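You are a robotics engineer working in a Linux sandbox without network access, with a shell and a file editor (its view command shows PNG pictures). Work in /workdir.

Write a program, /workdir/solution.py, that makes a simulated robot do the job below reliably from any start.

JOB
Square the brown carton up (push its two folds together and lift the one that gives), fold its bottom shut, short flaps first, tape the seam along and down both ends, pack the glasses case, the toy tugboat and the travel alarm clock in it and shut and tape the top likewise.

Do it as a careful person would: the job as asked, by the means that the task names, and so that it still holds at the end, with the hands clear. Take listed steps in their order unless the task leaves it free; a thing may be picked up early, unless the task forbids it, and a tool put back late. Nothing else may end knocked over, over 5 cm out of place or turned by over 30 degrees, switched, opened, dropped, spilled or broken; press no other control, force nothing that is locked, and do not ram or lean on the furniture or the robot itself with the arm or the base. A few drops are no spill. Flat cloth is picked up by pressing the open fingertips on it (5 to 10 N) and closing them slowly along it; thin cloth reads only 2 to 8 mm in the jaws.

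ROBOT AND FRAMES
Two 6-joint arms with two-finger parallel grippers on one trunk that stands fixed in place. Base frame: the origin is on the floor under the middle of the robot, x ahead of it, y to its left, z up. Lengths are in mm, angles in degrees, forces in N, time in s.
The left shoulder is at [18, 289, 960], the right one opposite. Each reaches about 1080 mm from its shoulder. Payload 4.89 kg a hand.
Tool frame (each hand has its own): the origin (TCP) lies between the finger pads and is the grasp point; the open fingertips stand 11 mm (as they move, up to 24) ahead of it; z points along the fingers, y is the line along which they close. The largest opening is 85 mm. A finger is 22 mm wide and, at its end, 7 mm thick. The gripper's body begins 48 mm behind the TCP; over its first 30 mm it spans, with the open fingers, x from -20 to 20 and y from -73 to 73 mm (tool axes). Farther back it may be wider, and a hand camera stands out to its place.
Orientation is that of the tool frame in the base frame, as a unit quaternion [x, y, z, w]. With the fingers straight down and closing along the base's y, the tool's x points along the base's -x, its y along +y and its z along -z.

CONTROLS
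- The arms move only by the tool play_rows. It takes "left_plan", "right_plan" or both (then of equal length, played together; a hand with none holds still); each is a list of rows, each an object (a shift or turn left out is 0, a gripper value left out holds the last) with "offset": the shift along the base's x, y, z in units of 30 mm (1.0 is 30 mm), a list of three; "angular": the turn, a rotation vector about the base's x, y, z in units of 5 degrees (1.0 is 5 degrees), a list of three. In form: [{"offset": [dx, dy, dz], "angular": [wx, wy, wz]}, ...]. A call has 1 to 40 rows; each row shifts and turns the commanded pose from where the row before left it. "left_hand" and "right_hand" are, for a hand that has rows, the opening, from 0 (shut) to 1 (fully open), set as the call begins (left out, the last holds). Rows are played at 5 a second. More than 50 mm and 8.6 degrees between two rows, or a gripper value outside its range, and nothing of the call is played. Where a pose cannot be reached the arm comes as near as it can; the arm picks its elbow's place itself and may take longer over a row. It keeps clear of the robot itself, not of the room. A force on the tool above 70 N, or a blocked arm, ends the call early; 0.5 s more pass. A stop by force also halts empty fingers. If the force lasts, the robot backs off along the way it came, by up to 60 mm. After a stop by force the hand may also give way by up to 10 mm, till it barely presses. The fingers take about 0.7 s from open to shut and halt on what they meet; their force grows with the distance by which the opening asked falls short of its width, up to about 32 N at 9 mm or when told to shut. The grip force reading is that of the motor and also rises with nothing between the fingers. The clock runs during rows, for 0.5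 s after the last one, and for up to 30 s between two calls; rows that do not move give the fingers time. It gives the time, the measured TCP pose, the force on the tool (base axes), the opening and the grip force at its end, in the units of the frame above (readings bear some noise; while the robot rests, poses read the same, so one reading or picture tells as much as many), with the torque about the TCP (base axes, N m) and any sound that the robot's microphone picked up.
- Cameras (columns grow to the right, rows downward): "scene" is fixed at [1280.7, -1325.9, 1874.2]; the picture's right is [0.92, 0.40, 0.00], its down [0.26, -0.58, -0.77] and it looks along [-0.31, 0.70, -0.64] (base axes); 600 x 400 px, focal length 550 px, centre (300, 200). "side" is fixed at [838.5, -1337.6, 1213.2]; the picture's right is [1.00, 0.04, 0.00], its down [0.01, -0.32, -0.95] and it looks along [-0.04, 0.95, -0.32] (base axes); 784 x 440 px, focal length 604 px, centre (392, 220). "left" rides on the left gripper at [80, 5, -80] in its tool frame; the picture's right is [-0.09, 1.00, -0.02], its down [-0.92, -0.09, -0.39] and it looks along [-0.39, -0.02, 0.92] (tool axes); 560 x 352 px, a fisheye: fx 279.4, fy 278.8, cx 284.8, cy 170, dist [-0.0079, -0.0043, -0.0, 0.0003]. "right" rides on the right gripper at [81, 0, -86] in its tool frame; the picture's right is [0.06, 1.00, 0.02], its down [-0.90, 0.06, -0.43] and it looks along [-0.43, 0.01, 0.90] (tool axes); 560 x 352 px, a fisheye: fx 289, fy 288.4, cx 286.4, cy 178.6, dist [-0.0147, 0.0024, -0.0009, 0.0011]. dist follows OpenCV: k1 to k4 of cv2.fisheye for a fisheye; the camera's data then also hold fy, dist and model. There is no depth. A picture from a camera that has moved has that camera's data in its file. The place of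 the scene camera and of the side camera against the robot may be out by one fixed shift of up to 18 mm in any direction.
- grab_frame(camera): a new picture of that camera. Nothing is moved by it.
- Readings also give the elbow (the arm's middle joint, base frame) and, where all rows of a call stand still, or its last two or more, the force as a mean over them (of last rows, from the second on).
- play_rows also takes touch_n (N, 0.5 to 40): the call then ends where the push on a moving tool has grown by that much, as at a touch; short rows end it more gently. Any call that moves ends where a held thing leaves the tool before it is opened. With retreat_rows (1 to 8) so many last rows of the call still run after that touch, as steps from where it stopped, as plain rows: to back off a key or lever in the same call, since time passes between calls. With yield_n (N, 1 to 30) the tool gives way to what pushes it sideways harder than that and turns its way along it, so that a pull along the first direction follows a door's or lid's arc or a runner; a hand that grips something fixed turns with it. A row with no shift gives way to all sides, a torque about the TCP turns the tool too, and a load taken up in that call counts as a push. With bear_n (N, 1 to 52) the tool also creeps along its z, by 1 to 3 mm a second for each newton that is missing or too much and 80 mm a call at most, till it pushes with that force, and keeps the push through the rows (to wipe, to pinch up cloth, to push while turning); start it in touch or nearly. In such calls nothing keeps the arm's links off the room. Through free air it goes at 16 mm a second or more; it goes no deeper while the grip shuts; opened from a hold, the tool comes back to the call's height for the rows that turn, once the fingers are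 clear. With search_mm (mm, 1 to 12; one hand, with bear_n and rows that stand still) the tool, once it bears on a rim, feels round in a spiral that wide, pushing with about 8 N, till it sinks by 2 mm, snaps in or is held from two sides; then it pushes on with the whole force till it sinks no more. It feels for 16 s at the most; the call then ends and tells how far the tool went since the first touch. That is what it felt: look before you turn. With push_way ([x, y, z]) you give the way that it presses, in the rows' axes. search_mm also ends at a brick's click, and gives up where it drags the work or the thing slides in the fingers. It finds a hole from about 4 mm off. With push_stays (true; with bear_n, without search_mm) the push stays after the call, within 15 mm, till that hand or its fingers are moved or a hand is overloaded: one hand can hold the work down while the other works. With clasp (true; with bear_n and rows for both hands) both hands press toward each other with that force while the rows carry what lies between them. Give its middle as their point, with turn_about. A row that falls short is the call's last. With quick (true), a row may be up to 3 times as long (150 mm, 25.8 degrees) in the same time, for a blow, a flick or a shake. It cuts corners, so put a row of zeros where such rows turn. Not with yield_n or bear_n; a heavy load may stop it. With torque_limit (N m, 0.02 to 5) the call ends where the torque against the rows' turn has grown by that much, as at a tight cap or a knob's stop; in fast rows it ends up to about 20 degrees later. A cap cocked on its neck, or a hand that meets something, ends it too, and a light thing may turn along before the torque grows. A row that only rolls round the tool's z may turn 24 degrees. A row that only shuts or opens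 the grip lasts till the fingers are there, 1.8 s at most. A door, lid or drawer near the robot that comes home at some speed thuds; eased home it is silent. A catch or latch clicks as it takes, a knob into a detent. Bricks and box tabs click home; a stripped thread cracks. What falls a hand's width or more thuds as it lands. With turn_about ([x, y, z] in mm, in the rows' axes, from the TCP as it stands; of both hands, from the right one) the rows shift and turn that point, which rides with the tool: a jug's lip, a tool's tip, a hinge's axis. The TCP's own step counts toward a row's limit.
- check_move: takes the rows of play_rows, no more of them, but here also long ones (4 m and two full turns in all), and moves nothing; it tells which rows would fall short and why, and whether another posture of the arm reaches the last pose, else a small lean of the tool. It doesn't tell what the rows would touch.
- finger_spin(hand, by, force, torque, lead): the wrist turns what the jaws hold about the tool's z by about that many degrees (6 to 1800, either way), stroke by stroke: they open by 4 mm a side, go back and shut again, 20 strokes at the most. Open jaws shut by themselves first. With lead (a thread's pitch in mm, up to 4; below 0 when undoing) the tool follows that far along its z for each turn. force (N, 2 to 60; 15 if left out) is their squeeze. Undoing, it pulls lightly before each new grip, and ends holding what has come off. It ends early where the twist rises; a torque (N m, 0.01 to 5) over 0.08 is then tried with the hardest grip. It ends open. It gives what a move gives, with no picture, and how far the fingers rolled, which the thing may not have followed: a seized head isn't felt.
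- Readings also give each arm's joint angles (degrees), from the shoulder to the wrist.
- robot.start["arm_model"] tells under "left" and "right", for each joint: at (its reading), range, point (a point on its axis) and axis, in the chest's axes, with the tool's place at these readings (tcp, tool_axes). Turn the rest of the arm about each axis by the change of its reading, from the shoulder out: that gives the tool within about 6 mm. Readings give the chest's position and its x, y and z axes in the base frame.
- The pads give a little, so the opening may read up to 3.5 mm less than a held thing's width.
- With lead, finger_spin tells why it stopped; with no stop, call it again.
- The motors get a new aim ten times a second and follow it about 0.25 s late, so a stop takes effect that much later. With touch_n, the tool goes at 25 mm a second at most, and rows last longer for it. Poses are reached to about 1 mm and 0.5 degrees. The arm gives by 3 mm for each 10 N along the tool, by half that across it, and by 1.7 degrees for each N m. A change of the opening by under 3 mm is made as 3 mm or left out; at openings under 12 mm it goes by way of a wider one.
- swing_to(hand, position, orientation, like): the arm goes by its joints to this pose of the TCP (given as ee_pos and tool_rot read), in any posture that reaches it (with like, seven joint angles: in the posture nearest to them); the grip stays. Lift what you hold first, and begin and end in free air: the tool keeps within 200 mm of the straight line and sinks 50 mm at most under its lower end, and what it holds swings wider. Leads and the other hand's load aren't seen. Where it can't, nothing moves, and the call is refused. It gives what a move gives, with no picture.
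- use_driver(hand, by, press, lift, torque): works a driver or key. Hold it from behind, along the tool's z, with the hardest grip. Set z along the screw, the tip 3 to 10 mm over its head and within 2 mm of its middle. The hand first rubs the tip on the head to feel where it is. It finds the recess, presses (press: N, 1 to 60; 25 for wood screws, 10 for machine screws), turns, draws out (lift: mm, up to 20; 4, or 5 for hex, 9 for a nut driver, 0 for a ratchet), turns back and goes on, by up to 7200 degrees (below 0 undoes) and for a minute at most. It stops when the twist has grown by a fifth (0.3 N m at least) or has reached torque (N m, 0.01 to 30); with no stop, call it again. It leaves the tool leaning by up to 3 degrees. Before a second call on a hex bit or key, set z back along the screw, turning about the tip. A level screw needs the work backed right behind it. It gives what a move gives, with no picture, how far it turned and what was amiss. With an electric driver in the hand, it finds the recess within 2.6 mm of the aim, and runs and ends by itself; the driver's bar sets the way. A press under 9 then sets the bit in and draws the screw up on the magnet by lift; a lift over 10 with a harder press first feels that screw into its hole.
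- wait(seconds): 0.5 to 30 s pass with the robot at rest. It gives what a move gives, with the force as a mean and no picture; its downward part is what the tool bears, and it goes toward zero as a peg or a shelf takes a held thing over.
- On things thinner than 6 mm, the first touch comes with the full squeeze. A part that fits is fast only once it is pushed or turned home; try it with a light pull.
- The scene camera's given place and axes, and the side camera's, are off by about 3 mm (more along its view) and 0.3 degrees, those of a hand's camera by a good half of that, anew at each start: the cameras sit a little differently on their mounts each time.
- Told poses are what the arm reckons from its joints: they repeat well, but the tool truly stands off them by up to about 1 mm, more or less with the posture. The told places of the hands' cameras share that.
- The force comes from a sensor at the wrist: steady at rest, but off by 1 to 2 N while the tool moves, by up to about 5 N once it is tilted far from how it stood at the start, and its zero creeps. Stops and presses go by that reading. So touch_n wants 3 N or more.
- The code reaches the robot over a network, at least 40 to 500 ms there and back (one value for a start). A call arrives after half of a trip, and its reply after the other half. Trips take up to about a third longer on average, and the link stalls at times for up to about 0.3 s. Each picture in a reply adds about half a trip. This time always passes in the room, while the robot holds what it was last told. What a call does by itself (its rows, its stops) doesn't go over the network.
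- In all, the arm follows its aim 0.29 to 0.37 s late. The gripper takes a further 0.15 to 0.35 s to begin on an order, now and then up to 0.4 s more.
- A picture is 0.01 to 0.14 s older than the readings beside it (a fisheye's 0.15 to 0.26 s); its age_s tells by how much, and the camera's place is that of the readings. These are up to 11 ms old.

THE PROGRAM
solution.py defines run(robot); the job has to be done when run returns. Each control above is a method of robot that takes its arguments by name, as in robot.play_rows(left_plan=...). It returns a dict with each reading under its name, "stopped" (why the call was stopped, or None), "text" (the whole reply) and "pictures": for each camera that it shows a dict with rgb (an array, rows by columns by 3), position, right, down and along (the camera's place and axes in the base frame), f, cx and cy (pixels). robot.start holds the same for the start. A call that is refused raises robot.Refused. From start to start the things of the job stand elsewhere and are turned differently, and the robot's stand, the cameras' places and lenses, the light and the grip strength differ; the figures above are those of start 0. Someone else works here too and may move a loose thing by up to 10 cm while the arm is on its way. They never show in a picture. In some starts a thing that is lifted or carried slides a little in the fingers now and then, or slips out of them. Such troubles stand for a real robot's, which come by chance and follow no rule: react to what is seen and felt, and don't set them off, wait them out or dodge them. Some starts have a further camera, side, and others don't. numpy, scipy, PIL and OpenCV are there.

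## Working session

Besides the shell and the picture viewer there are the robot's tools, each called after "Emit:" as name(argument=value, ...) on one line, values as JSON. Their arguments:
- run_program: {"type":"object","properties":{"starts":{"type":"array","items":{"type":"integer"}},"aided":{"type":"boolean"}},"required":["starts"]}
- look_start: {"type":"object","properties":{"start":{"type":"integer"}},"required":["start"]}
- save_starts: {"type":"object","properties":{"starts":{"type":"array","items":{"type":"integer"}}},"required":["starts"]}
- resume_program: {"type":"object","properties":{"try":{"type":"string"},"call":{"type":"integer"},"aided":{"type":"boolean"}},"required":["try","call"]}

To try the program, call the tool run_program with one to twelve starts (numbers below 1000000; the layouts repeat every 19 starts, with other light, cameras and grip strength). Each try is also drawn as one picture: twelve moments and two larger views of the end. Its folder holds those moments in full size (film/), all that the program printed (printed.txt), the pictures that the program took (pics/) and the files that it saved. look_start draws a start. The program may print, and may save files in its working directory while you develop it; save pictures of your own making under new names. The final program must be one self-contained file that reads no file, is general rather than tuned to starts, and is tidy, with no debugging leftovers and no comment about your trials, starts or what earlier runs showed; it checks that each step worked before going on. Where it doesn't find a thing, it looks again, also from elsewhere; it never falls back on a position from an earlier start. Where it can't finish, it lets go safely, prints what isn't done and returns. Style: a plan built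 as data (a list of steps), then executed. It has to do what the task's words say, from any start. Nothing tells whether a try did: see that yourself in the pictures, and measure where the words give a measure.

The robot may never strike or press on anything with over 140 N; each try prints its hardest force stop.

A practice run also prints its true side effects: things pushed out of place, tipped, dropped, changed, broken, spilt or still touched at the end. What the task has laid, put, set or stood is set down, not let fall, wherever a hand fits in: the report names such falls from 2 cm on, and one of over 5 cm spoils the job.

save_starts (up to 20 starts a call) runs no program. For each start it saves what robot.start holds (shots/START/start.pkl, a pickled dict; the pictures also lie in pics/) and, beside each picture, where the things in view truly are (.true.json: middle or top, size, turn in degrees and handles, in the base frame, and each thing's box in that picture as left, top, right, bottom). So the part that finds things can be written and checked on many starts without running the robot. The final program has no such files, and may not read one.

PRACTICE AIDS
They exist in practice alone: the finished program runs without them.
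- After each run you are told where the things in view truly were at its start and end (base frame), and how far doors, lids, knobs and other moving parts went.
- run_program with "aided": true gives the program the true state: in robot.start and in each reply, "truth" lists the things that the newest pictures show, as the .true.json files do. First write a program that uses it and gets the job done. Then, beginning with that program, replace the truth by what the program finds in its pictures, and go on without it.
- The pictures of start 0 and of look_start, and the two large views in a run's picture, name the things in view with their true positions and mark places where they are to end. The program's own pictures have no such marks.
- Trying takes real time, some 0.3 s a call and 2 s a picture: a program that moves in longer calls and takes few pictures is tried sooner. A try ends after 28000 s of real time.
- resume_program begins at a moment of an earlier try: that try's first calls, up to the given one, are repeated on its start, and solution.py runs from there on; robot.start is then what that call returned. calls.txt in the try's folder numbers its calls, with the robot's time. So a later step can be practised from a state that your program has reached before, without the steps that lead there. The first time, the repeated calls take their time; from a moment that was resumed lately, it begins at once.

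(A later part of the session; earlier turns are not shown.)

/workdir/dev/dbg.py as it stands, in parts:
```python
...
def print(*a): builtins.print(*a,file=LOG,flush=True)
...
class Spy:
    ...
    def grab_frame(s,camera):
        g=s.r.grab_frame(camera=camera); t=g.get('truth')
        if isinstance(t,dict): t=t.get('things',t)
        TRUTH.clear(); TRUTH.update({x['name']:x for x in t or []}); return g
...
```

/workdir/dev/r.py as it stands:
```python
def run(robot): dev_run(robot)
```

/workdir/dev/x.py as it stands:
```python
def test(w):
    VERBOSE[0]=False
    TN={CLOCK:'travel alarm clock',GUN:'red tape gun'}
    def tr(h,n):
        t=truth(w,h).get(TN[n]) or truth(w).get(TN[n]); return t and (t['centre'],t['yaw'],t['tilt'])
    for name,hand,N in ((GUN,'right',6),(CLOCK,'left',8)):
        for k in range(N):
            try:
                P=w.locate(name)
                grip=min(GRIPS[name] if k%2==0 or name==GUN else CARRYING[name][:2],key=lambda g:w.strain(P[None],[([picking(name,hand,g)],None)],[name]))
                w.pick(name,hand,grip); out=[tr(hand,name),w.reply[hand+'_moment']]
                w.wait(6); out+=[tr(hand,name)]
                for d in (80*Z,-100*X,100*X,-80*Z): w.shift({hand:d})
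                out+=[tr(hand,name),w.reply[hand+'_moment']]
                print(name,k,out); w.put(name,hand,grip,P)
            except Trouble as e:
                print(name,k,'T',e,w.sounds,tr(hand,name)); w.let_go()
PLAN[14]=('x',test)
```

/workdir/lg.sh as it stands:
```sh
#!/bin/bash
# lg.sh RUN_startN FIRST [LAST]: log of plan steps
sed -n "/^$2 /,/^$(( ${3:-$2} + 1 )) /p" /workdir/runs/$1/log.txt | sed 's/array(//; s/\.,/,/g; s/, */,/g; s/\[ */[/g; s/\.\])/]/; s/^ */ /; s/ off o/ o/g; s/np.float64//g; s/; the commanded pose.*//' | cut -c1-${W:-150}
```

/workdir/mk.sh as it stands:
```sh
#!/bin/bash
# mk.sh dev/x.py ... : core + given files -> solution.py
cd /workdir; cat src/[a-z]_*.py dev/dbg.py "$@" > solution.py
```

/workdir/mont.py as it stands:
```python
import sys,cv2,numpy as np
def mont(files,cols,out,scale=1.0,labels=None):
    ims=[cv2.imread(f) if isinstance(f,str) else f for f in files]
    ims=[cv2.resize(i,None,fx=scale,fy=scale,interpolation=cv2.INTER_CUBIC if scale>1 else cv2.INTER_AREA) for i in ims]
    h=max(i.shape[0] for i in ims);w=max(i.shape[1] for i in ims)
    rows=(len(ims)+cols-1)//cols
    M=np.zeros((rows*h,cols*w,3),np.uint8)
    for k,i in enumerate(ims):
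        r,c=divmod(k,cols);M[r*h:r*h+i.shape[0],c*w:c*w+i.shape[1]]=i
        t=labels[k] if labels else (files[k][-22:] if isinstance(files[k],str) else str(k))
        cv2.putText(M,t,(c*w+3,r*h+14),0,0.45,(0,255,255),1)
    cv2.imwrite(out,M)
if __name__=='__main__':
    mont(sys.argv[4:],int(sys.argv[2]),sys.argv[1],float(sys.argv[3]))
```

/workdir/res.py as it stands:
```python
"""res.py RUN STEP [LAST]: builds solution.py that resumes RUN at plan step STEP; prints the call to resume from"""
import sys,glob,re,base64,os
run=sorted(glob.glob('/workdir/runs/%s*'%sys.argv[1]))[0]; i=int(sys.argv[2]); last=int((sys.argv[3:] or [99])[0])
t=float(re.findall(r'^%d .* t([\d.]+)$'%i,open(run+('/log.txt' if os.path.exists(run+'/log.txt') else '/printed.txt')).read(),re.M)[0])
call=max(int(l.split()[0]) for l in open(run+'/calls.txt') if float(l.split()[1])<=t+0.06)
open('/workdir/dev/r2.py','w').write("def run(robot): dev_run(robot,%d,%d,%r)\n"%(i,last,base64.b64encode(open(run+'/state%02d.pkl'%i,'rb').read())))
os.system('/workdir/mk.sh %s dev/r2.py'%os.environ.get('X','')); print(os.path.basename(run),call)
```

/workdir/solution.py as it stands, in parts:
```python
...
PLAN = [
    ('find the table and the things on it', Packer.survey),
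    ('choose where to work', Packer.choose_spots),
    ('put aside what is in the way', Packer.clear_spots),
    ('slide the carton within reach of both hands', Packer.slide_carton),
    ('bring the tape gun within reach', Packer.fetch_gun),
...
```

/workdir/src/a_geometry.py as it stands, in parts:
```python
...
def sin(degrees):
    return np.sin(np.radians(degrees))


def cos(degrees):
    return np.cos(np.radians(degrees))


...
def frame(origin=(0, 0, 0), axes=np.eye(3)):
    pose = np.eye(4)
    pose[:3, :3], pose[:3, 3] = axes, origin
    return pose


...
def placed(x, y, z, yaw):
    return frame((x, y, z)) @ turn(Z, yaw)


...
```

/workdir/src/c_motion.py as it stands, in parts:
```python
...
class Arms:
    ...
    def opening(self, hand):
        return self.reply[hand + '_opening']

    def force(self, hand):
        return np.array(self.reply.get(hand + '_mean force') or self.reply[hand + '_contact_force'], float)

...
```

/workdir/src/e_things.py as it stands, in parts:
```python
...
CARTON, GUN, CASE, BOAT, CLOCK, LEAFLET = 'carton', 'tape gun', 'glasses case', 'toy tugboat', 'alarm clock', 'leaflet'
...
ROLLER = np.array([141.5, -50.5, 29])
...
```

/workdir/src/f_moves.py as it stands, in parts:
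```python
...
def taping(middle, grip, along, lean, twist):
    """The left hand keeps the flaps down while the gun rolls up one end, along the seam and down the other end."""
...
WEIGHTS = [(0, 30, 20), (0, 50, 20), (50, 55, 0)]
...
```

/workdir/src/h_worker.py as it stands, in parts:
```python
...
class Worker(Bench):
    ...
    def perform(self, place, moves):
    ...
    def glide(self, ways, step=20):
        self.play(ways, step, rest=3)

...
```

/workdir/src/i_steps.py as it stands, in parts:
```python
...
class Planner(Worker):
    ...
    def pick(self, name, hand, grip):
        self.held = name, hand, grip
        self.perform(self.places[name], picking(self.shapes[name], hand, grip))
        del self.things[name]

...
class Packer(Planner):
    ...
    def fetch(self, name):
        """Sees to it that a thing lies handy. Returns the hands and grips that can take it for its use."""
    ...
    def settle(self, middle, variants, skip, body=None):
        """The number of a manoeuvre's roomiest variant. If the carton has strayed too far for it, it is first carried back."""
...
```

```bash
cd /workdir && ./mk.sh dev/r.py && python3 -c "import ast;ast.parse(open('solution.py').read())" && python3 -m pyflakes solution.py 2>&1 | head
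```

```text
python3.13: No module named pyflakes
```

Emit:
run_program(starts=[1,2,9], aided=true)

```text
start 1: the program ran to its end; ended at 1242 s after 390 calls; force stops 0; side effects: lp gun is still touched; picture: runs/046_start1/film.png
truly, at the start (base frame, mm): brown carton middle [782.0, -193.0, 716.0], turned -75.0 degrees; glasses case middle [774.0, 12.0, 731.0], turned -25.0 degrees; brown carton inside top [741.0, -204.0, 793.0], turned -75.0 degrees; toy tugboat middle [642.0, -58.0, 737.0], turned -11.0 degrees; travel alarm clock middle [547.0, -171.0, 742.0], turned 148.0 degrees; brown carton front bottom flap middle [699.0, -215.0, 716.0], turned to 0.0 degrees (shut 90.0, open 0.0); brown carton back bottom flap middle [738.0, -360.0, 725.0], turned to 0.0 degrees (shut 90.0, open 0.0); brown carton left bottom flap middle [693.0, -181.0, 723.0], turned to 0.0 degrees (shut 90.0, open 0.0); brown carton right bottom flap middle [751.0, -393.0, 719.0], turned to -0.0 degrees (shut 90.0, open 0.0); brown carton left wall middle [773.0, -159.0, 723.0], turned to 2.0 degrees (shut 90.0, open 0.0); brown carton back wall middle [821.0, -338.0, 725.0], turned to 178.0 degrees (shut 90.0, open 0.0); brown carton left top flap middle [853.0, -138.0, 723.0], turned to 0.0 degrees (shut 90.0, open 0.0)
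truly, at the end (base frame, mm): brown carton middle [509.0, -35.0, 839.0], turned -69.0 degrees; glasses case middle [805.0, 183.0, 731.0], turned -30.0 degrees; brown carton inside top [580.0, -7.0, 881.0], turned -69.0 degrees; toy tugboat middle [851.0, 309.0, 737.0], turned -30.0 degrees; travel alarm clock middle [1031.0, -256.0, 742.0], turned 120.0 degrees; red tape gun middle [1116.0, -484.0, 810.0], turned 26.0 degrees; brown carton back bottom flap middle [624.0, 10.0, 910.0], turned to 52.3 degrees (shut 90.0, open 0.0); brown carton front bottom flap middle [536.0, -24.0, 911.0], turned to 50.7 degrees (shut 90.0, open 0.0); brown carton left bottom flap middle [553.0, 62.0, 885.0], turned to 87.1 degrees (shut 90.0, open 0.0); brown carton right bottom flap middle [607.0, -76.0, 885.0], turned to 87.2 degrees (shut 90.0, open 0.0); brown carton back wall middle [652.0, 21.0, 839.0], turned to 90.2 degrees (shut 90.0, open 0.0); brown carton left wall middle [540.0, 97.0, 839.0], turned to 89.8 degrees (shut 90.0, open 0.0); brown carton right wall middle [622.0, -111.0, 839.0], turned to 89.8 degrees (shut 90.0, open 0.0); brown carton back top flap middle [651.0, 21.0, 752.0], turned to 1.0 degrees (shut 90.0, open 0.0); brown carton front top flap middle [509.0, -35.0, 752.0], turned to 0.2 degrees (shut 90.0, open 0.0); brown carton left top flap middle [540.0, 97.0, 756.0], turned to -0.1 degrees (shut 90.0, open 0.0)
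truly, parts that move: brown carton front bottom flap turns from 90 (shut) to 0 (open) degrees: 0 at the start, 0 to 90.3 on the way, 50.7 at the end; brown carton back bottom flap turns from 90 (shut) to 0 (open) degrees: 0 at the start, 0 to 90.3 on the way, 52.3 at the end; brown carton left bottom flap turns from 90 (shut) to 0 (open) degrees: 0 at the start, 0 to 122.1 on the way, 87.1 at the end; brown carton right bottom flap turns from 90 (shut) to 0 (open) degrees: -0 at the start, -0 to 122.1 on the way, 87.2 at the end; brown carton left wall turns from 90 (shut) to 0 (open) degrees: 2 at the start, 2 to 135 on the way, 89.8 at the end; brown carton back wall turns from 90 (shut) to 0 (open) degrees: 178 at the start, 45 to 178 on the way, 90.2 at the end; brown carton left top flap turns from 90 (shut) to 0 (open) degrees: 0 at the start, -0.1 to 0 on the way, -0.1 at the end; brown carton front top flap turns from 90 (shut) to 0 (open) degrees: 0 at the start, -0.1 to 1.3 on the way, 0.2 at the end
T 10 the tape was not heard to rip
T 10 the carton has moved
T 10 the carton has moved
T 10 the tape was not heard to rip
T 10 the carton has moved
GAVE UP

start 2: the program ran to its end; ended at 1638 s after 637 calls; force stops 0; side effects: none; picture: runs/046_start2/film.png
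truly, at the start (base frame, mm): brown carton middle [727.0, -274.0, 718.0], turned -43.0 degrees; glasses case middle [604.0, 59.0, 732.0], turned -69.0 degrees; brown carton inside top [699.0, -305.0, 795.0], turned -43.0 degrees; toy tugboat middle [489.0, -136.0, 738.0], turned -24.0 degrees; travel alarm clock middle [775.0, -44.0, 743.0], turned -7.0 degrees; brown carton left top flap middle [757.0, -190.0, 725.0], turned to 0.0 degrees (shut 90.0, open 0.0); brown carton left bottom flap middle [645.0, -311.0, 725.0], turned to 0.0 degrees (shut 90.0, open 0.0); brown carton front bottom flap middle [669.0, -338.0, 718.0], turned to 0.0 degrees (shut 90.0, open 0.0); brown carton left wall middle [701.0, -251.0, 725.0], turned to 2.0 degrees (shut 90.0, open 0.0); brown carton front top flap middle [786.0, -211.0, 718.0], turned to 0.0 degrees (shut 90.0, open 0.0); brown carton back bottom flap middle [779.0, -440.0, 727.0], turned to 0.0 degrees (shut 90.0, open 0.0); brown carton right bottom flap middle [807.0, -461.0, 721.0], turned to -0.0 degrees (shut 90.0, open 0.0)
truly, at the end (base frame, mm): brown carton middle [606.0, -3.0, 766.0], turned -44.0 degrees; glasses case middle [507.0, -67.0, 740.0], turned -47.0 degrees; brown carton inside top [553.0, -58.0, 724.0], turned -44.0 degrees; toy tugboat middle [570.0, -22.0, 744.0], turned 139.0 degrees; travel alarm clock middle [613.0, -115.0, 751.0], turned -135.0 degrees
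truly, parts that move: brown carton left top flap turns from 90 (shut) to 0 (open) degrees: 0 at the start, -0.1 to 123.8 on the way, 90 at the end; brown carton left bottom flap turns from 90 (shut) to 0 (open) degrees: 0 at the start, 0 to 122.5 on the way, 89.7 at the end; brown carton front bottom flap turns from 90 (shut) to 0 (open) degrees: 0 at the start, -0.1 to 90.3 on the way, 90 at the end; brown carton left wall turns from 90 (shut) to 0 (open) degrees: 2 at the start, 2 to 135 on the way, 89.6 at the end; brown carton front top flap turns from 90 (shut) to 0 (open) degrees: 0 at the start, -0.1 to 90.3 on the way, 90.3 at the end; brown carton back bottom flap turns from 90 (shut) to 0 (open) degrees: 0 at the start, 0 to 90.4 on the way, 90 at the end; brown carton right bottom flap turns from 90 (shut) to 0 (open) degrees: -0 at the start, -0 to 121.6 on the way, 89.7 at the end; brown carton back top flap turns from 90 (shut) to 0 (open) degrees: 0 at the start, -0.4 to 90.3 on the way, 90.3 at the end
T 6 the carton has moved
T 19 the right hand does not feel what it should press on
T 19 the tape gun is not to be seen as it should be
T 19 the tape gun is not to be seen as it should be
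T 19 the tape gun is not to be seen as it should be
GAVE UP

start 9: the program ran to its end; ended at 1526 s after 539 calls; force stops 0; side effects: none; picture: runs/046_start9/film.png
truly, at the start (base frame, mm): brown carton middle [725.0, -188.0, 713.0], turned -17.0 degrees; glasses case middle [758.0, 83.0, 727.0], turned -45.0 degrees; brown carton inside top [712.0, -228.0, 790.0], turned -17.0 degrees; toy tugboat middle [643.0, 39.0, 733.0], turned 132.0 degrees; travel alarm clock middle [588.0, -27.0, 738.0], turned 1.0 degrees; brown carton left bottom flap middle [667.0, -256.0, 720.0], turned to 0.0 degrees (shut 90.0, open 0.0); brown carton front bottom flap middle [699.0, -271.0, 713.0], turned to 0.0 degrees (shut 90.0, open 0.0); brown carton back bottom flap middle [842.0, -316.0, 722.0], turned to 0.0 degrees (shut 90.0, open 0.0); brown carton left wall middle [691.0, -178.0, 720.0], turned to 2.0 degrees (shut 90.0, open 0.0); brown carton right bottom flap middle [877.0, -322.0, 716.0], turned to -0.0 degrees (shut 90.0, open 0.0); brown carton left top flap middle [716.0, -99.0, 720.0], turned to 0.0 degrees (shut 90.0, open 0.0); brown carton back wall middle [868.0, -233.0, 722.0], turned to 178.0 degrees (shut 90.0, open 0.0)
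truly, at the end (base frame, mm): brown carton middle [672.0, 40.0, 761.0], turned -45.0 degrees; glasses case middle [572.0, -23.0, 735.0], turned -48.0 degrees; brown carton inside top [618.0, -14.0, 719.0], turned -45.0 degrees; toy tugboat middle [635.0, 19.0, 739.0], turned 136.0 degrees; travel alarm clock middle [682.0, -75.0, 746.0], turned -135.0 degrees
truly, parts that move: brown carton left bottom flap turns from 90 (shut) to 0 (open) degrees: 0 at the start, -0.1 to 123.2 on the way, 89.7 at the end; brown carton front bottom flap turns from 90 (shut) to 0 (open) degrees: 0 at the start, 0 to 90.3 on the way, 90 at the end; brown carton back bottom flap turns from 90 (shut) to 0 (open) degrees: 0 at the start, 0 to 90.3 on the way, 90 at the end; brown carton left wall turns from 90 (shut) to 0 (open) degrees: 2 at the start, 2 to 135 on the way, 89.8 at the end; brown carton right bottom flap turns from 90 (shut) to 0 (open) degrees: -0 at the start, -0.1 to 121.7 on the way, 89.7 at the end; brown carton left top flap turns from 90 (shut) to 0 (open) degrees: 0 at the start, -0.1 to 124.2 on the way, 90 at the end; brown carton back wall turns from 90 (shut) to 0 (open) degrees: 178 at the start, 45 to 178 on the way, 90.2 at the end; brown carton front top flap turns from 90 (shut) to 0 (open) degrees: 0 at the start, 0 to 90.3 on the way, 90.3 at the end
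T 2 something is in the way of the left hand
```

```bash
cd /workdir && ./lg.sh 046_start1 9 10 | head -70; echo; ./lg.sh 046_start2 19 | head -60
```

```text
 9 fold the second long bottom flap t564.4
 glide l F[0.1,-0.5,0.1] o51  t582
 glide l F[-0.4,-0.6,5.0] o51  t590
 dwell l F[-0.8,-0.7,4.5] o51 | r F[0.4,0.7,-1.9] o85  t596
 glide l F[-0.7,-0.7,-0.4] o51  t600
 locate carton (637,-48) 129 err -2 -2 1 0.80/25821
 TRUTH bbf=41.3 fbf=42.7 lbf=86.4 rbf=86.2 bw=90.2 lw=89.8 rw=89.8 box [640.0,-48.0,881.0] -50.0
 10 tape the bottom t603.7
 locate gun (1117,-490) 25 err -2 -0 -0 1.00/3491
 verify tape gun -0.46
 verify tape gun -0.58
 take l F[1.1,-0.9,-1.5] o85 g0 | r F[-0.6,-1.2,0.9] o22 g35  t640
 glide r F[-0.5,-0.3,-3.9] o22  t642
 verify carton 0.21
 feel l F[1.1,-0.3,15.1] off[0.0,0.0,-7.6] o88  t675
 roll r F[5.0,-0.6,-1.1] off[-2.5,-0.0,0.0] o22  t705
 TROUBLE the tape was not heard to rip t705
 TRUTH lbf=90.0 fbf=90.3 lw=89.8 bbf=90.3 bw=90.2 rbf=90.0 ltf=-0.0 ftf=0.8 btf=0.9 rw=89.8 box [639.0,-47.0,881.0] -50.0 case [805.0,183.0,731.0] -30
 land r F[-1.2,-0.4,4.4] o22  t743
 glide r F[-0.4,0.1,3.5] o44  t748
 locate carton (630,-40) -50 err 2 2 -0 0.75/26988 0.90/27376
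 [487 535 527 541  61  53  46  90 194 177]
 [5  7  6  4  8 10  9  7  4  3  3  3]
 [80  84  71 163 288 270 216 196 178 102]
 [75  78 154 155 147 125  94  74  60  44  25   7]
 locate gun (1117,-489) 25 err -2 -0 -0 1.00/3484
 verify tape gun -0.48
 verify tape gun -0.54
 take l F[1.0,1.4,1.5] o85 g0 | r F[-0.6,-0.4,0.3] o22 g36  t833
 glide r F[-0.2,-0.3,-4.4] o22  t835
 verify carton 0.73
 TROUBLE the carton has moved t842
 TRUTH fbf=51.7 bbf=51.8 lbf=87.1 rbf=87.1 lw=89.9 bw=90.1 rw=89.9 ftf=0.8 ltf=-0.1 btf=1.3 box [629.0,36.0,881.0] -36.0 case [805.0,183.0,731.0] -30.
 land r F[0.9,0.1,4.5] o22  t857
 glide r F[0.4,0.1,4.2] o44  t862
 locate carton (630,36) 144 err 0 0 -0 0.98/31502 0.96/31441
 locate carton (626,37) 144 err -3 -1 -0 0.80/28480 0.89/28800
 [494 522 461 309  66  62  25 149 174 147]
 [6 3 5 6 4 5 4 3 2 4 3 2]
 [532 544 484 129  77  76  86 131 142 111]
 [3 2 1 1 2 1 1 1 1 1 1 1]
 locate gun (1117,-487) 26 err -2 -0 -1 1.00/3442
 verify carton 0.94
 TROUBLE the carton has moved t942
 TRUTH lbf=90.0 lw=87.4 fbf=90.3 bbf=83.5 rtf=0.0 bw=92.6 ltf=-0.1 rbf=90.0 rw=87.4 ftf=0.3 btf=0.8 box [542.0,96.0,908.0] -47.0 case [805.0,183.0,731
 locate carton (597,52) -62 err -2 1 0 0.92/28405 0.92/28405
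 [266 273 275 286 110  77  67  28 105 112]
 [8 3 4 6 4 4 4 6 7 6 5 4]
 [482 473 465 500  50  50  46  69 170 154]
 [2 1 0 1 1 1 1 0 1 2 2 1]
 locate gun (1117,-487) 25 err -2 -0 -0 1.00/3487
 verify carton -0.69
 glide l F[0.1,0.5,-0.0] o51 | r F[-0.4,-0.3,0.0] o51  t1003
 feel l F[-13.3,-0.2,1.0] off[0.1,-0.0,0.0] o51 | r F[12.6,-0.3,-0.1] off[-0.1,0.0,0.0] o52  t1011
 glide l F[-11.2,-2.0,-0.5] o51 | r F[9.7,1.7,-1.5] o52  t1016
 glide l F[-10.1,-2.4,-0.3] o51 | r F[9.8,1.6,-1.2] o52  t1018
 glide l F[-0.1,-0.2,-0.7] o51 | r F[-0.3,-0.4,-0.8] o51  t1021
 glide l F[-1.3,-0.3,-0.2] o51 | r F[-0.3,-0.1,-1.1] o51  t1023
 locate carton (643,-53) 131 err 2 1 0 0.84/31996 0.84/31996
 verify tape gun -0.50
 verify tape gun -0.55
 take l F[1.3,1.7,1.2] o51 g0 | r F[0.1,-1.2,0.8] o22 g35  t1056
 glide r F[-0.2,-0.4,-4.7] o22  t1059
 verify carton -0.04
 feel l F[2.2,-0.6,15.5] off[0.0,0.0,-7.2] o88  t1083
 roll r F[4.5,-0.7,-0.8] off[-3.3,0.0,0.0] o22  t1113
 TROUBLE the tape was not heard to rip t1113
 TRUTH lbf=89.7 fbf=90.0 bbf=90.0 lw=89.7 bw=90.3 rbf=89.7 ltf=-0.1 ftf=0.1 btf=1.1 rw=89.7 box [640.0,-51.0,881.0] -49.0 case [805.0,183.0,731.0] -30
 land r F[0.7,0.3,2.8] o22  t1143
 glide r F[0.6,0.1,3.1] o44  t1148

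 19 tape the top t1180.3
 locate gun (1071,-548) 26 err 2 1 -0 1.00/3259
 verify tape gun -0.67
 verify tape gun -0.68
 take l F[-0.4,0.3,-1.8] o85 g0 | r F[-0.5,-1.4,0.6] o22 g31  t1212
 glide r F[-0.4,-1.1,-3.9] o22  t1214
 verify carton -0.23
 feel l F[4.4,0.7,15.4] off[0.0,0.0,-6.3] o88  t1237
 roll r F[5.6,-0.6,-0.5] off[-5.7,-0.0,0.0] o22 ['rip'] t1265
 glide r F[-0.3,-0.4,0.9] o22 ['rip'] t1272
 roll r F[0.0,0.3,7.1] off[-5.7,-0.0,3.3] o22 ['rip'] t1282
 glide l F[0.0,0.3,-0.5] o85 ['rip'] t1285
 feel l F[-3.0,-2.8,15.0] off[0.0,0.0,-3.5] o70 ['snap'] t1302
 TROUBLE the right hand does not feel what it should press on t1320
 TRUTH ftf=90.3 ltf=90.0 rtf=90.0 btf=90.3 fbf=90.0 lw=89.6 rw=89.6 lbf=89.7 rbf=89.7 bbf=90.0 bw=90.4 box [550.0,-63.0,724.0] -44.0 case [505.0,-72.0
 locate carton (553,-60) 135 err 1 -2 1 0.65/18077 0.90/19053
 [28  29  15  24  89  93  96  98  99 100]
 [65 66 65 64 64 63 62 64 62 57 57 56]
 [9 5 4 2 4 5 2 1 3 2]
 [2  3  3  1  1  2  3  3  4  5  5 14]
 locate gun  0.00/0
 locate gun  0.00/0
 find leaflet (1074,-75) -49  0.55/108087
 find gun (641,-164) 23  0.28/-3245
 find carton (553,-55) 136 err -2 2 0 0.60/47361 0.73/51518
 locate gun  0.00/0
 locate gun  0.00/0
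 find leaflet (1074,-75) -49  0.54/106829
 find gun (644,-161) 23  0.27/-3252
 find carton (552,-56) 136 err -2 1 0 0.59/47360 0.74/51498
 locate gun  0.00/0
 locate gun  0.00/0
 find leaflet (1070,-76) -48  0.63/108211
 find gun (628,-149) 41  0.25/-3208
 find carton (552,-56) 136 err -2 1 0 0.61/47461 0.75/51611
 TROUBLE the tape gun is not to be seen as it should be t1437
 TRUTH  box [553.0,-58.0,724.0] -44.0 case [507.0,-67.0,740.0] -47.0; tugboat [570.0,-22.0,744.0] 139.0; clock [613.0,-115.0,751.0] -135.0
 locate carton (553,-60) 135 err 1 -1 1 0.60/18495 0.88/20627
 [16 18 18 18 13 11 65 81 83 92]
 [72 73 71 73 73 71 71 71 68 65 60 60]
 [7 4 4 3 3 5 2 2 2 2]
 [1  1  1  1  1  2  3  3  4  6  6 13]
 locate gun  0.00/0
 locate gun  0.00/0
 find leaflet (1074,-75) -49  0.54/109882
 find gun (644,-162) 22  0.28/-3270
 find carton (552,-56) 136 err -2 1 0 0.60/47171 0.74/51270
 locate gun  0.00/0
 locate gun  0.00/0
 find leaflet (1070,-75) -48  0.61/108592
 find gun (622,-154) 36  0.25/-3065
 find carton (552,-55) 136 err -2 1 0 0.60/46976 0.73/51105
 locate gun  0.00/0
 locate gun  0.00/0
 find leaflet (1073,-75) -49  0.55/107099
 find gun (639,-159) 27  0.25/-3140
 find carton (552,-56) 136 err -2 1 0 0.61/47118 0.73/51246
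 TROUBLE the tape gun is not to be seen as it should be t1535
 TRUTH  box [553.0,-58.0,724.0] -44.0 case [507.0,-67.0,740.0] -47.0; tugboat [570.0,-22.0,744.0] 139.0; clock [613.0,-115.0,751.0] -135.0
 locate carton (553,-60) 136 err 2 -1 0 0.60/18455 0.86/20620
```

View /workdir/runs/046_start2/film.png

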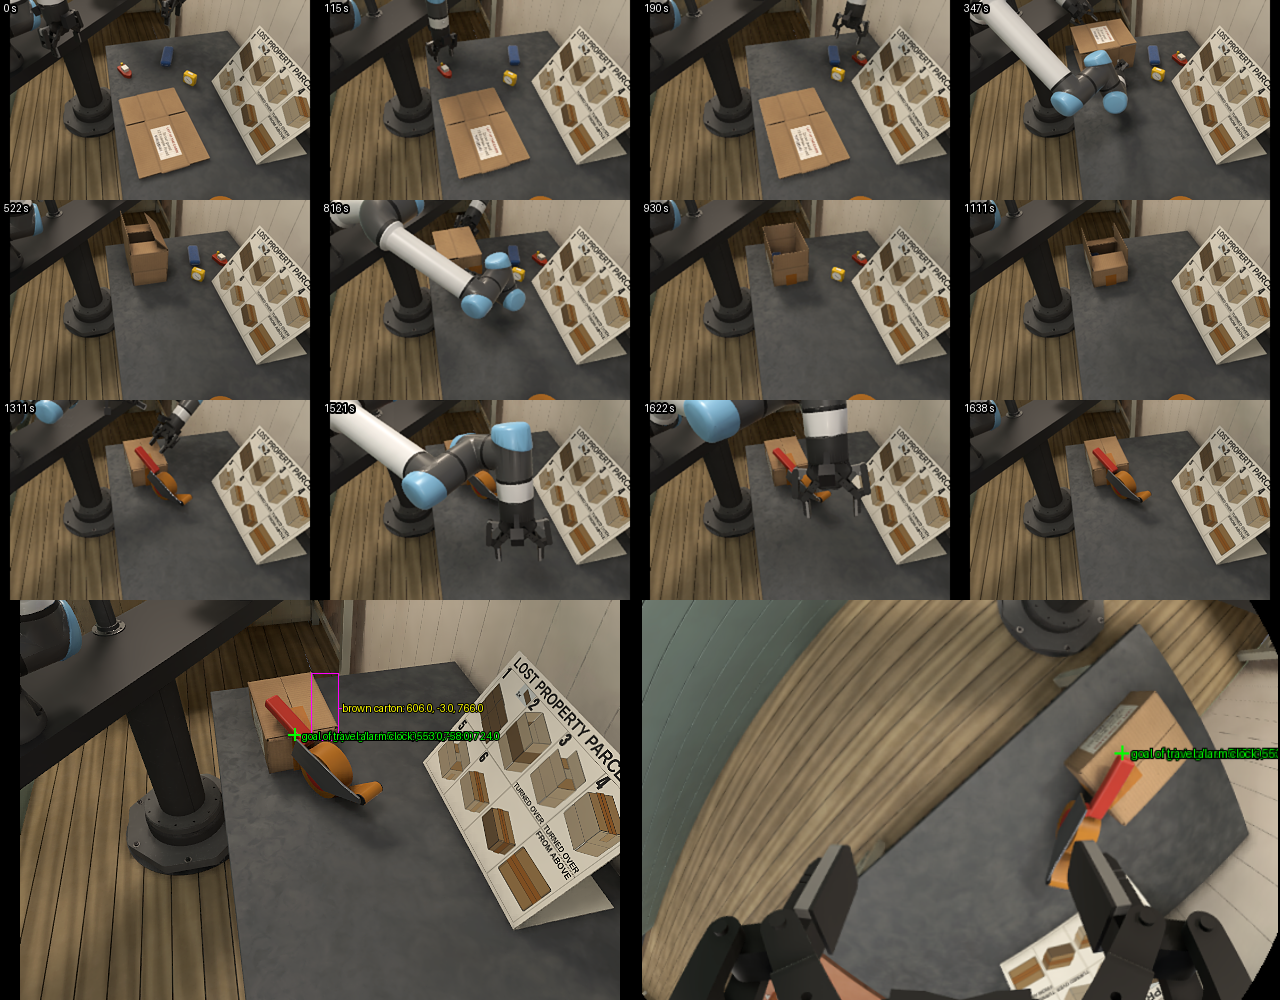

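View /workdir/runs/046_start1/film.png

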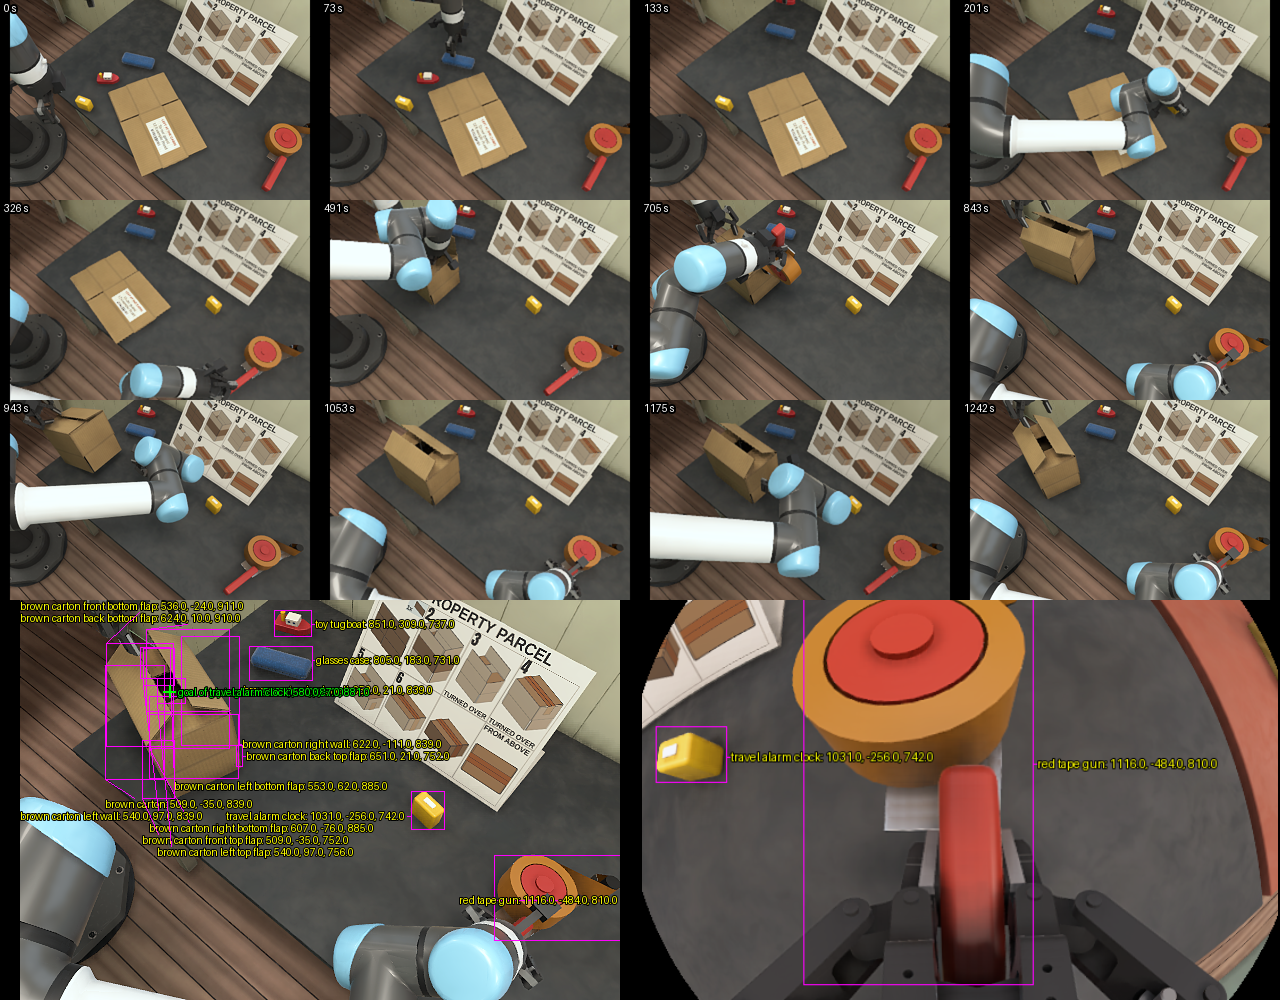

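```bash
cd /workdir && awk '$2>1280 && $2<1312' runs/046_start2/calls.txt | cut -c1-260; echo; awk '$2>675 && $2<750' runs/046_start1/calls.txt | cut -c1-200
```

```text
475 1281.6 s play_rows
476 1283.2 s play_rows
477 1285.0 s play_rows
478 1289.1 s play_rows
479 1292.9 s play_rows
480 1294.0 s wait
481 1296.2 s play_rows
482 1297.9 s play_rows
483 1299.5 s play_rows
484 1301.0 s play_rows
485 1302.5 s play_rows
486 1303.9 s play_rows
487 1305.3 s play_rows
488 1307.0 s play_rows
489 1308.4 s play_rows
490 1309.9 s play_rows
491 1311.3 s play_rows

213 675.1 s play_rows
214 684.2 s play_rows
215 686.3 s play_rows
216 687.7 s wait
217 690.7 s play_rows
218 693.0 s play_rows
219 695.2 s play_rows
220 697.0 s play_rows
221 699.0 s play_rows
222 700.9 s play_rows
223 702.9 s play_rows
224 705.0 s play_rows
225 705.4 s grab_frame
226 705.9 s grab_frame
227 708.8 s play_rows
228 710.4 s play_rows
229 712.4 s play_rows
230 714.5 s play_rows
231 716.6 s play_rows
232 718.7 s play_rows
233 720.7 s play_rows
234 729.8 s play_rows
235 731.6 s play_rows
236 733.0 s wait
237 738.6 s play_rows
238 743.0 s play_rows
239 745.9 s play_rows
240 748.3 s play_rows
```

```bash
cd /workdir
cat > dev/x.py <<'E'
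def xtape(self, middle, shut):
    choices = [(grip, *weight) for _, grip in self.fetch(GUN) for weight in WEIGHTS]
    grip, *weight = choices[self.settle(middle, [taping(middle, *choice) for choice in choices], [CARTON, GUN], shut)]
    self.pick(GUN, 'right', grip)
    M=taping(middle, grip, *weight); self.perform(self.places[CARTON], M[:5]); F=self.places[CARTON]@placed(0,0,middle+50,180)
    def gun(x, z, pitch):
        nose = X * cos(pitch) - Z * sin(pitch)
        return F@frame((x, 0, z), np.column_stack([nose, np.cross(Y, nose), Y])) @ frame(-ROLLER) @ grip
    for x in (-122,-120,-118,-116,-113,-110):
        self.glide({'right':[gun(-140,-47,72)]},8); z0=self.force('right'); self.sounds=[]; out=[]
        for z in np.linspace(-47,-7,5):
            self.glide({'right':[gun(x,z,72)]},7); out.append('%s%s'%((F[:3,:3].T@(self.force('right')-z0)).round(1).tolist(),'R' if self.sounds else ''))
        builtins.print(x,*out,self.opening('right'))
        if x==-122: self.robot.grab_frame(camera='right'); self.robot.grab_frame(camera='side')
        if self.sounds: break
        self.glide({'right':[gun(-140,-7,72)]},8)
    self.robot.grab_frame(camera='right')
PLAN[10]=(PLAN[10][0],xtape,*PLAN[10][2:])
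E
X=dev/x.py python3 res.py 046_start1 10 10
```

```text
046_start1 186
```

Emit:
resume_program(try="046_start1", call=186, aided=true)

```text
start 1: the program ran to its end; ended at 782 s after 74 calls; force stops 0; side effects: lp carton back bottom is still touched; lp carton front bottom is still touched; lp gun is still touched; picture: runs/047_start1/film.png
truly, at the start (base frame, mm): brown carton middle [782.0, -193.0, 716.0], turned -75.0 degrees; glasses case middle [774.0, 12.0, 731.0], turned -25.0 degrees; brown carton inside top [741.0, -204.0, 793.0], turned -75.0 degrees; toy tugboat middle [642.0, -58.0, 737.0], turned -11.0 degrees; travel alarm clock middle [547.0, -171.0, 742.0], turned 148.0 degrees; brown carton front bottom flap middle [699.0, -215.0, 716.0], turned to 0.0 degrees (shut 90.0, open 0.0); brown carton back bottom flap middle [738.0, -360.0, 725.0], turned to 0.0 degrees (shut 90.0, open 0.0); brown carton left bottom flap middle [693.0, -181.0, 723.0], turned to 0.0 degrees (shut 90.0, open 0.0); brown carton right bottom flap middle [751.0, -393.0, 719.0], turned to -0.0 degrees (shut 90.0, open 0.0); brown carton left wall middle [773.0, -159.0, 723.0], turned to 2.0 degrees (shut 90.0, open 0.0); brown carton back wall middle [821.0, -338.0, 725.0], turned to 178.0 degrees (shut 90.0, open 0.0); brown carton left top flap middle [853.0, -138.0, 723.0], turned to 0.0 degrees (shut 90.0, open 0.0)
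truly, at the end (base frame, mm): brown carton middle [580.0, -97.0, 839.0], turned -50.0 degrees; glasses case middle [805.0, 183.0, 731.0], turned -30.0 degrees; brown carton inside top [639.0, -48.0, 881.0], turned -50.0 degrees; toy tugboat middle [851.0, 309.0, 737.0], turned -30.0 degrees; travel alarm clock middle [1031.0, -256.0, 742.0], turned 120.0 degrees; brown carton left bottom flap middle [592.0, 9.0, 883.0], turned to 90.0 degrees (shut 90.0, open 0.0); brown carton front bottom flap middle [610.0, -72.0, 887.0], turned to 90.3 degrees (shut 90.0, open 0.0); brown carton left wall middle [568.0, 38.0, 839.0], turned to 89.8 degrees (shut 90.0, open 0.0); brown carton back bottom flap middle [669.0, -23.0, 887.0], turned to 90.3 degrees (shut 90.0, open 0.0); red tape gun middle [792.0, -224.0, 1002.0], turned 103.0 degrees; brown carton back wall middle [699.0, 1.0, 839.0], turned to 90.2 degrees (shut 90.0, open 0.0); brown carton right bottom flap middle [687.0, -104.0, 883.0], turned to 90.0 degrees (shut 90.0, open 0.0); brown carton left top flap middle [568.0, 38.0, 756.0], turned to -0.0 degrees (shut 90.0, open 0.0); brown carton front top flap middle [581.0, -96.0, 752.0], turned to 0.9 degrees (shut 90.0, open 0.0); brown carton back top flap middle [698.0, 1.0, 752.0], turned to 0.8 degrees (shut 90.0, open 0.0); brown carton right wall middle [711.0, -133.0, 839.0], turned to 89.8 degrees (shut 90.0, open 0.0)
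truly, parts that move: brown carton front bottom flap turns from 90 (shut) to 0 (open) degrees: 0 at the start, 0 to 90.3 on the way, 90.3 at the end; brown carton back bottom flap turns from 90 (shut) to 0 (open) degrees: 0 at the start, 0 to 90.3 on the way, 90.3 at the end; brown carton left bottom flap turns from 90 (shut) to 0 (open) degrees: 0 at the start, 0 to 122.1 on the way, 90 at the end; brown carton right bottom flap turns from 90 (shut) to 0 (open) degrees: -0 at the start, -0 to 122.1 on the way, 90 at the end; brown carton left wall turns from 90 (shut) to 0 (open) degrees: 2 at the start, 2 to 135 on the way, 89.8 at the end; brown carton back wall turns from 90 (shut) to 0 (open) degrees: 178 at the start, 45 to 178 on the way, 90.2 at the end; brown carton left top flap turns from 90 (shut) to 0 (open) degrees: 0 at the start, 0 to 0 on the way, -0 at the end; brown carton front top flap turns from 90 (shut) to 0 (open) degrees: 0 at the start, 0 to 1.3 on the way, 0.9 at the end
-122 [-2.6, -1.0, 0.6] [-2.1, -1.2, -0.8] [-1.7, -0.6, -0.5] [-1.9, -1.3, -0.7] [-2.0, -0.6, -0.3] 22.0
-120 [-3.7, -0.1, -0.5] [-3.6, -0.1, -1.4] [-4.1, -0.1, -1.5] [-4.0, 0.3, -0.9] [-4.4, 0.2, -1.3] 22.0
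-118 [-5.1, -0.1, 0.1] [-4.6, -0.4, -1.2] [-4.3, 0.1, -1.6] [-4.0, -0.1, -1.2] [-4.6, -0.3, -1.0] 22.0
-116 [-6.5, -0.4, 0.6] [-5.3, -0.0, -1.0] [-4.7, -0.4, -0.9] [-4.7, -0.1, -1.0] [-4.9, 0.2, -1.1] 22.0
-113 [-7.2, 0.1, 0.0] [-5.2, -0.6, -1.9] [-5.6, 0.1, -1.4] [-5.4, 0.1, -1.4] [-5.7, -0.8, -1.5] 22.0
-110 [-8.4, -0.0, -0.1] [-7.2, -0.2, -1.3] [-7.0, 0.0, -1.8] [-7.1, -0.2, -1.7] [-6.7, 0.3, -1.7] 22.4
```

```bash
cd /workdir && ls runs/047_start1/pics | tail -12; cat last.sh; python3 mont.py /tmp/a.png 2 1.3 $(ls runs/047_start1/pics/*_{right,side}.png | sort | tail -3) runs/047_start1/film/$(ls runs/047_start1/film | tail -1); ls runs/047_start1/film; grep -n "roll r" runs/044_start*/log.txt runs/046_start*/log.txt runs/043*/log.txt | cut -c1-130
```

```text
237_right.json
237_right.png
242_left.json
242_left.png
265_right.json
265_right.png
266_side.json
266_side.png
305_right.json
305_right.png
306_scene.json
306_scene.png
#!/bin/bash
# last.sh N cols scale [pattern] : montage of the last N program pictures of the newest run
d=$(ls -d /workdir/runs/* | tail -1); python3 /workdir/mont.py /tmp/a.png $2 $3 $(ls $d/pics/*${4}.png | tail -$1); tail -1 $d/calls.txt
00_0s.png
01_34s.png
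02_79s.png
03_106s.png
04_143s.png
05_190s.png
06_254s.png
07_326s.png
08_418s.png
09_524s.png
10_693s.png
11_782s.png
runs/044_start2/log.txt:94:    roll r F[5.6,1.4,0.4] off[-4.0,-0.0,0.0] o22  t555
runs/044_start2/log.txt:96:    roll r F[1.8,0.5,8.0] off[-4.0,-0.0,-6.3] o22  t580
runs/044_start2/log.txt:113:    roll r F[4.9,-0.3,-0.8] off[-4.9,-0.0,0.0] o22 ['rip'] t718
runs/044_start2/log.txt:115:    roll r F[1.6,-0.7,8.0] off[-4.9,-0.0,0.3] o22 ['rip'] t735
runs/044_start2/log.txt:118:    roll r F[0.7,-0.5,8.0] off[-4.9,-0.0,-4.7] o22 ['rip'] t778
runs/044_start2/log.txt:120:    roll r F[-4.8,-0.6,1.3] off[-4.6,-0.0,-4.7] o22 ['rip'] t797
runs/044_start5/log.txt:109:    roll r F[4.9,-0.7,-0.6] off[0.1,0.0,0.0] o22 ['rip'] t679
runs/044_start5/log.txt:111:    roll r F[0.4,-0.5,8.2] off[0.1,0.0,-0.8] o22 ['rip'] t704
runs/044_start5/log.txt:114:    roll r F[0.4,-0.2,7.8] off[0.1,0.0,-3.8] o22 ['rip'] t740
runs/044_start5/log.txt:116:    roll r F[-6.2,-0.4,1.7] off[-0.9,0.0,-3.8] o22 ['rip'] t758
runs/044_start5/log.txt:137:    roll r F[5.0,-0.4,-0.9] off[-5.7,0.0,0.0] o22 ['rip'] t903
runs/044_start5/log.txt:139:    roll r F[0.6,-0.3,8.5] off[-5.7,0.0,0.2] o22 ['rip'] t922
runs/044_start5/log.txt:142:    roll r F[0.4,-0.6,7.8] off[-5.7,0.0,-0.3] o22 ['rip'] t975
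runs/044_start5/log.txt:144:    roll r F[-5.9,-0.3,1.3] off[-2.0,0.0,-0.3] o22 ['rip'] t997
runs/044_start5/log.txt:165:    roll r F[5.6,-0.4,0.0] off[-5.6,-0.0,0.0] o22  t1146
runs/044_start5/log.txt:167:    roll r F[0.5,0.3,8.2] off[-5.6,-0.0,0.8] o22  t1164
runs/044_start9/log.txt:114:    roll r F[6.1,-0.1,-0.4] off[-8.4,-0.0,0.0] o22  t722
runs/044_start9/log.txt:116:    roll r F[2.3,0.4,8.7] off[-8.4,-0.0,-1.5] o22  t745
runs/046_start1/log.txt:116:    roll r F[5.0,-0.6,-1.1] off[-2.5,-0.0,0.0] o22  t705
runs/046_start1/log.txt:166:    roll r F[4.5,-0.7,-0.8] off[-3.3,0.0,0.0] o22  t1113
runs/046_start2/log.txt:119:    roll r F[4.7,0.2,-0.4] off[-6.3,0.0,0.0] o22 ['rip'] t644
runs/046_start2/log.txt:121:    roll r F[0.7,0.4,9.0] off[-6.3,0.0,-0.3] o22 ['rip'] t668
runs/046_start2/log.txt:124:    roll r F[0.8,-0.5,9.2] off[-6.3,0.0,1.2] o22 ['rip'] t704
runs/046_start2/log.txt:126:    roll r F[-4.6,-0.1,1.4] off[-9.1,0.0,1.2] o22 ['rip'] t722
runs/046_start2/log.txt:221:    roll r F[5.6,-0.6,-0.5] off[-5.7,-0.0,0.0] o22 ['rip'] t1265
runs/046_start2/log.txt:223:    roll r F[0.0,0.3,7.1] off[-5.7,-0.0,3.3] o22 ['rip'] t1282
runs/046_start9/log.txt:127:    roll r F[4.9,0.0,-0.6] off[-11.5,-0.0,0.0] o23 ['rip'] t721
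runs/046_start9/log.txt:129:    roll r F[2.1,0.6,7.8] off[-11.5,-0.0,-1.8] o22 ['rip'] t741
runs/046_start9/log.txt:132:    roll r F[1.5,-0.0,7.9] off[-11.5,-0.0,-8.3] o26 ['rip'] t786
runs/046_start9/log.txt:134:    roll r F[-4.4,0.7,2.3] off[-8.8,-0.0,-8.3] o22 ['rip'] t807
runs/046_start9/log.txt:229:    roll r F[5.5,-0.4,-0.7] off[-9.2,0.0,0.0] o22 ['rip'] t1383
runs/046_start9/log.txt:231:    roll r F[1.8,0.9,8.2] off[-9.2,0.0,-0.5] o22 ['rip'] t1404
runs/046_start9/log.txt:234:    roll r F[1.6,0.6,9.2] off[-9.2,0.0,-0.2] o22 ['rip'] t1442
runs/046_start9/log.txt:236:    roll r F[-4.1,1.0,1.7] off[-10.2,0.0,-0.2] o22 ['rip'] t1460
runs/043_start0/log.txt:20:    roll r F[6.3,-0.4,-0.1] off[-2.1,0.0,0.0] o23 ['rip'] t1063
runs/043_start0/log.txt:30:    roll r F[1.0,-0.9,7.6] off[-2.1,0.0,-2.7] o22 ['rip'] t1082
runs/043_start0/log.txt:42:    roll r F[0.8,-1.0,8.1] off[-2.1,0.0,-4.7] o22 ['rip'] t1117
runs/043_start0/log.txt:58:    roll r F[-6.6,-2.1,2.1] off[10.0,-0.0,-4.7] o23 ['rip'] t1144
```

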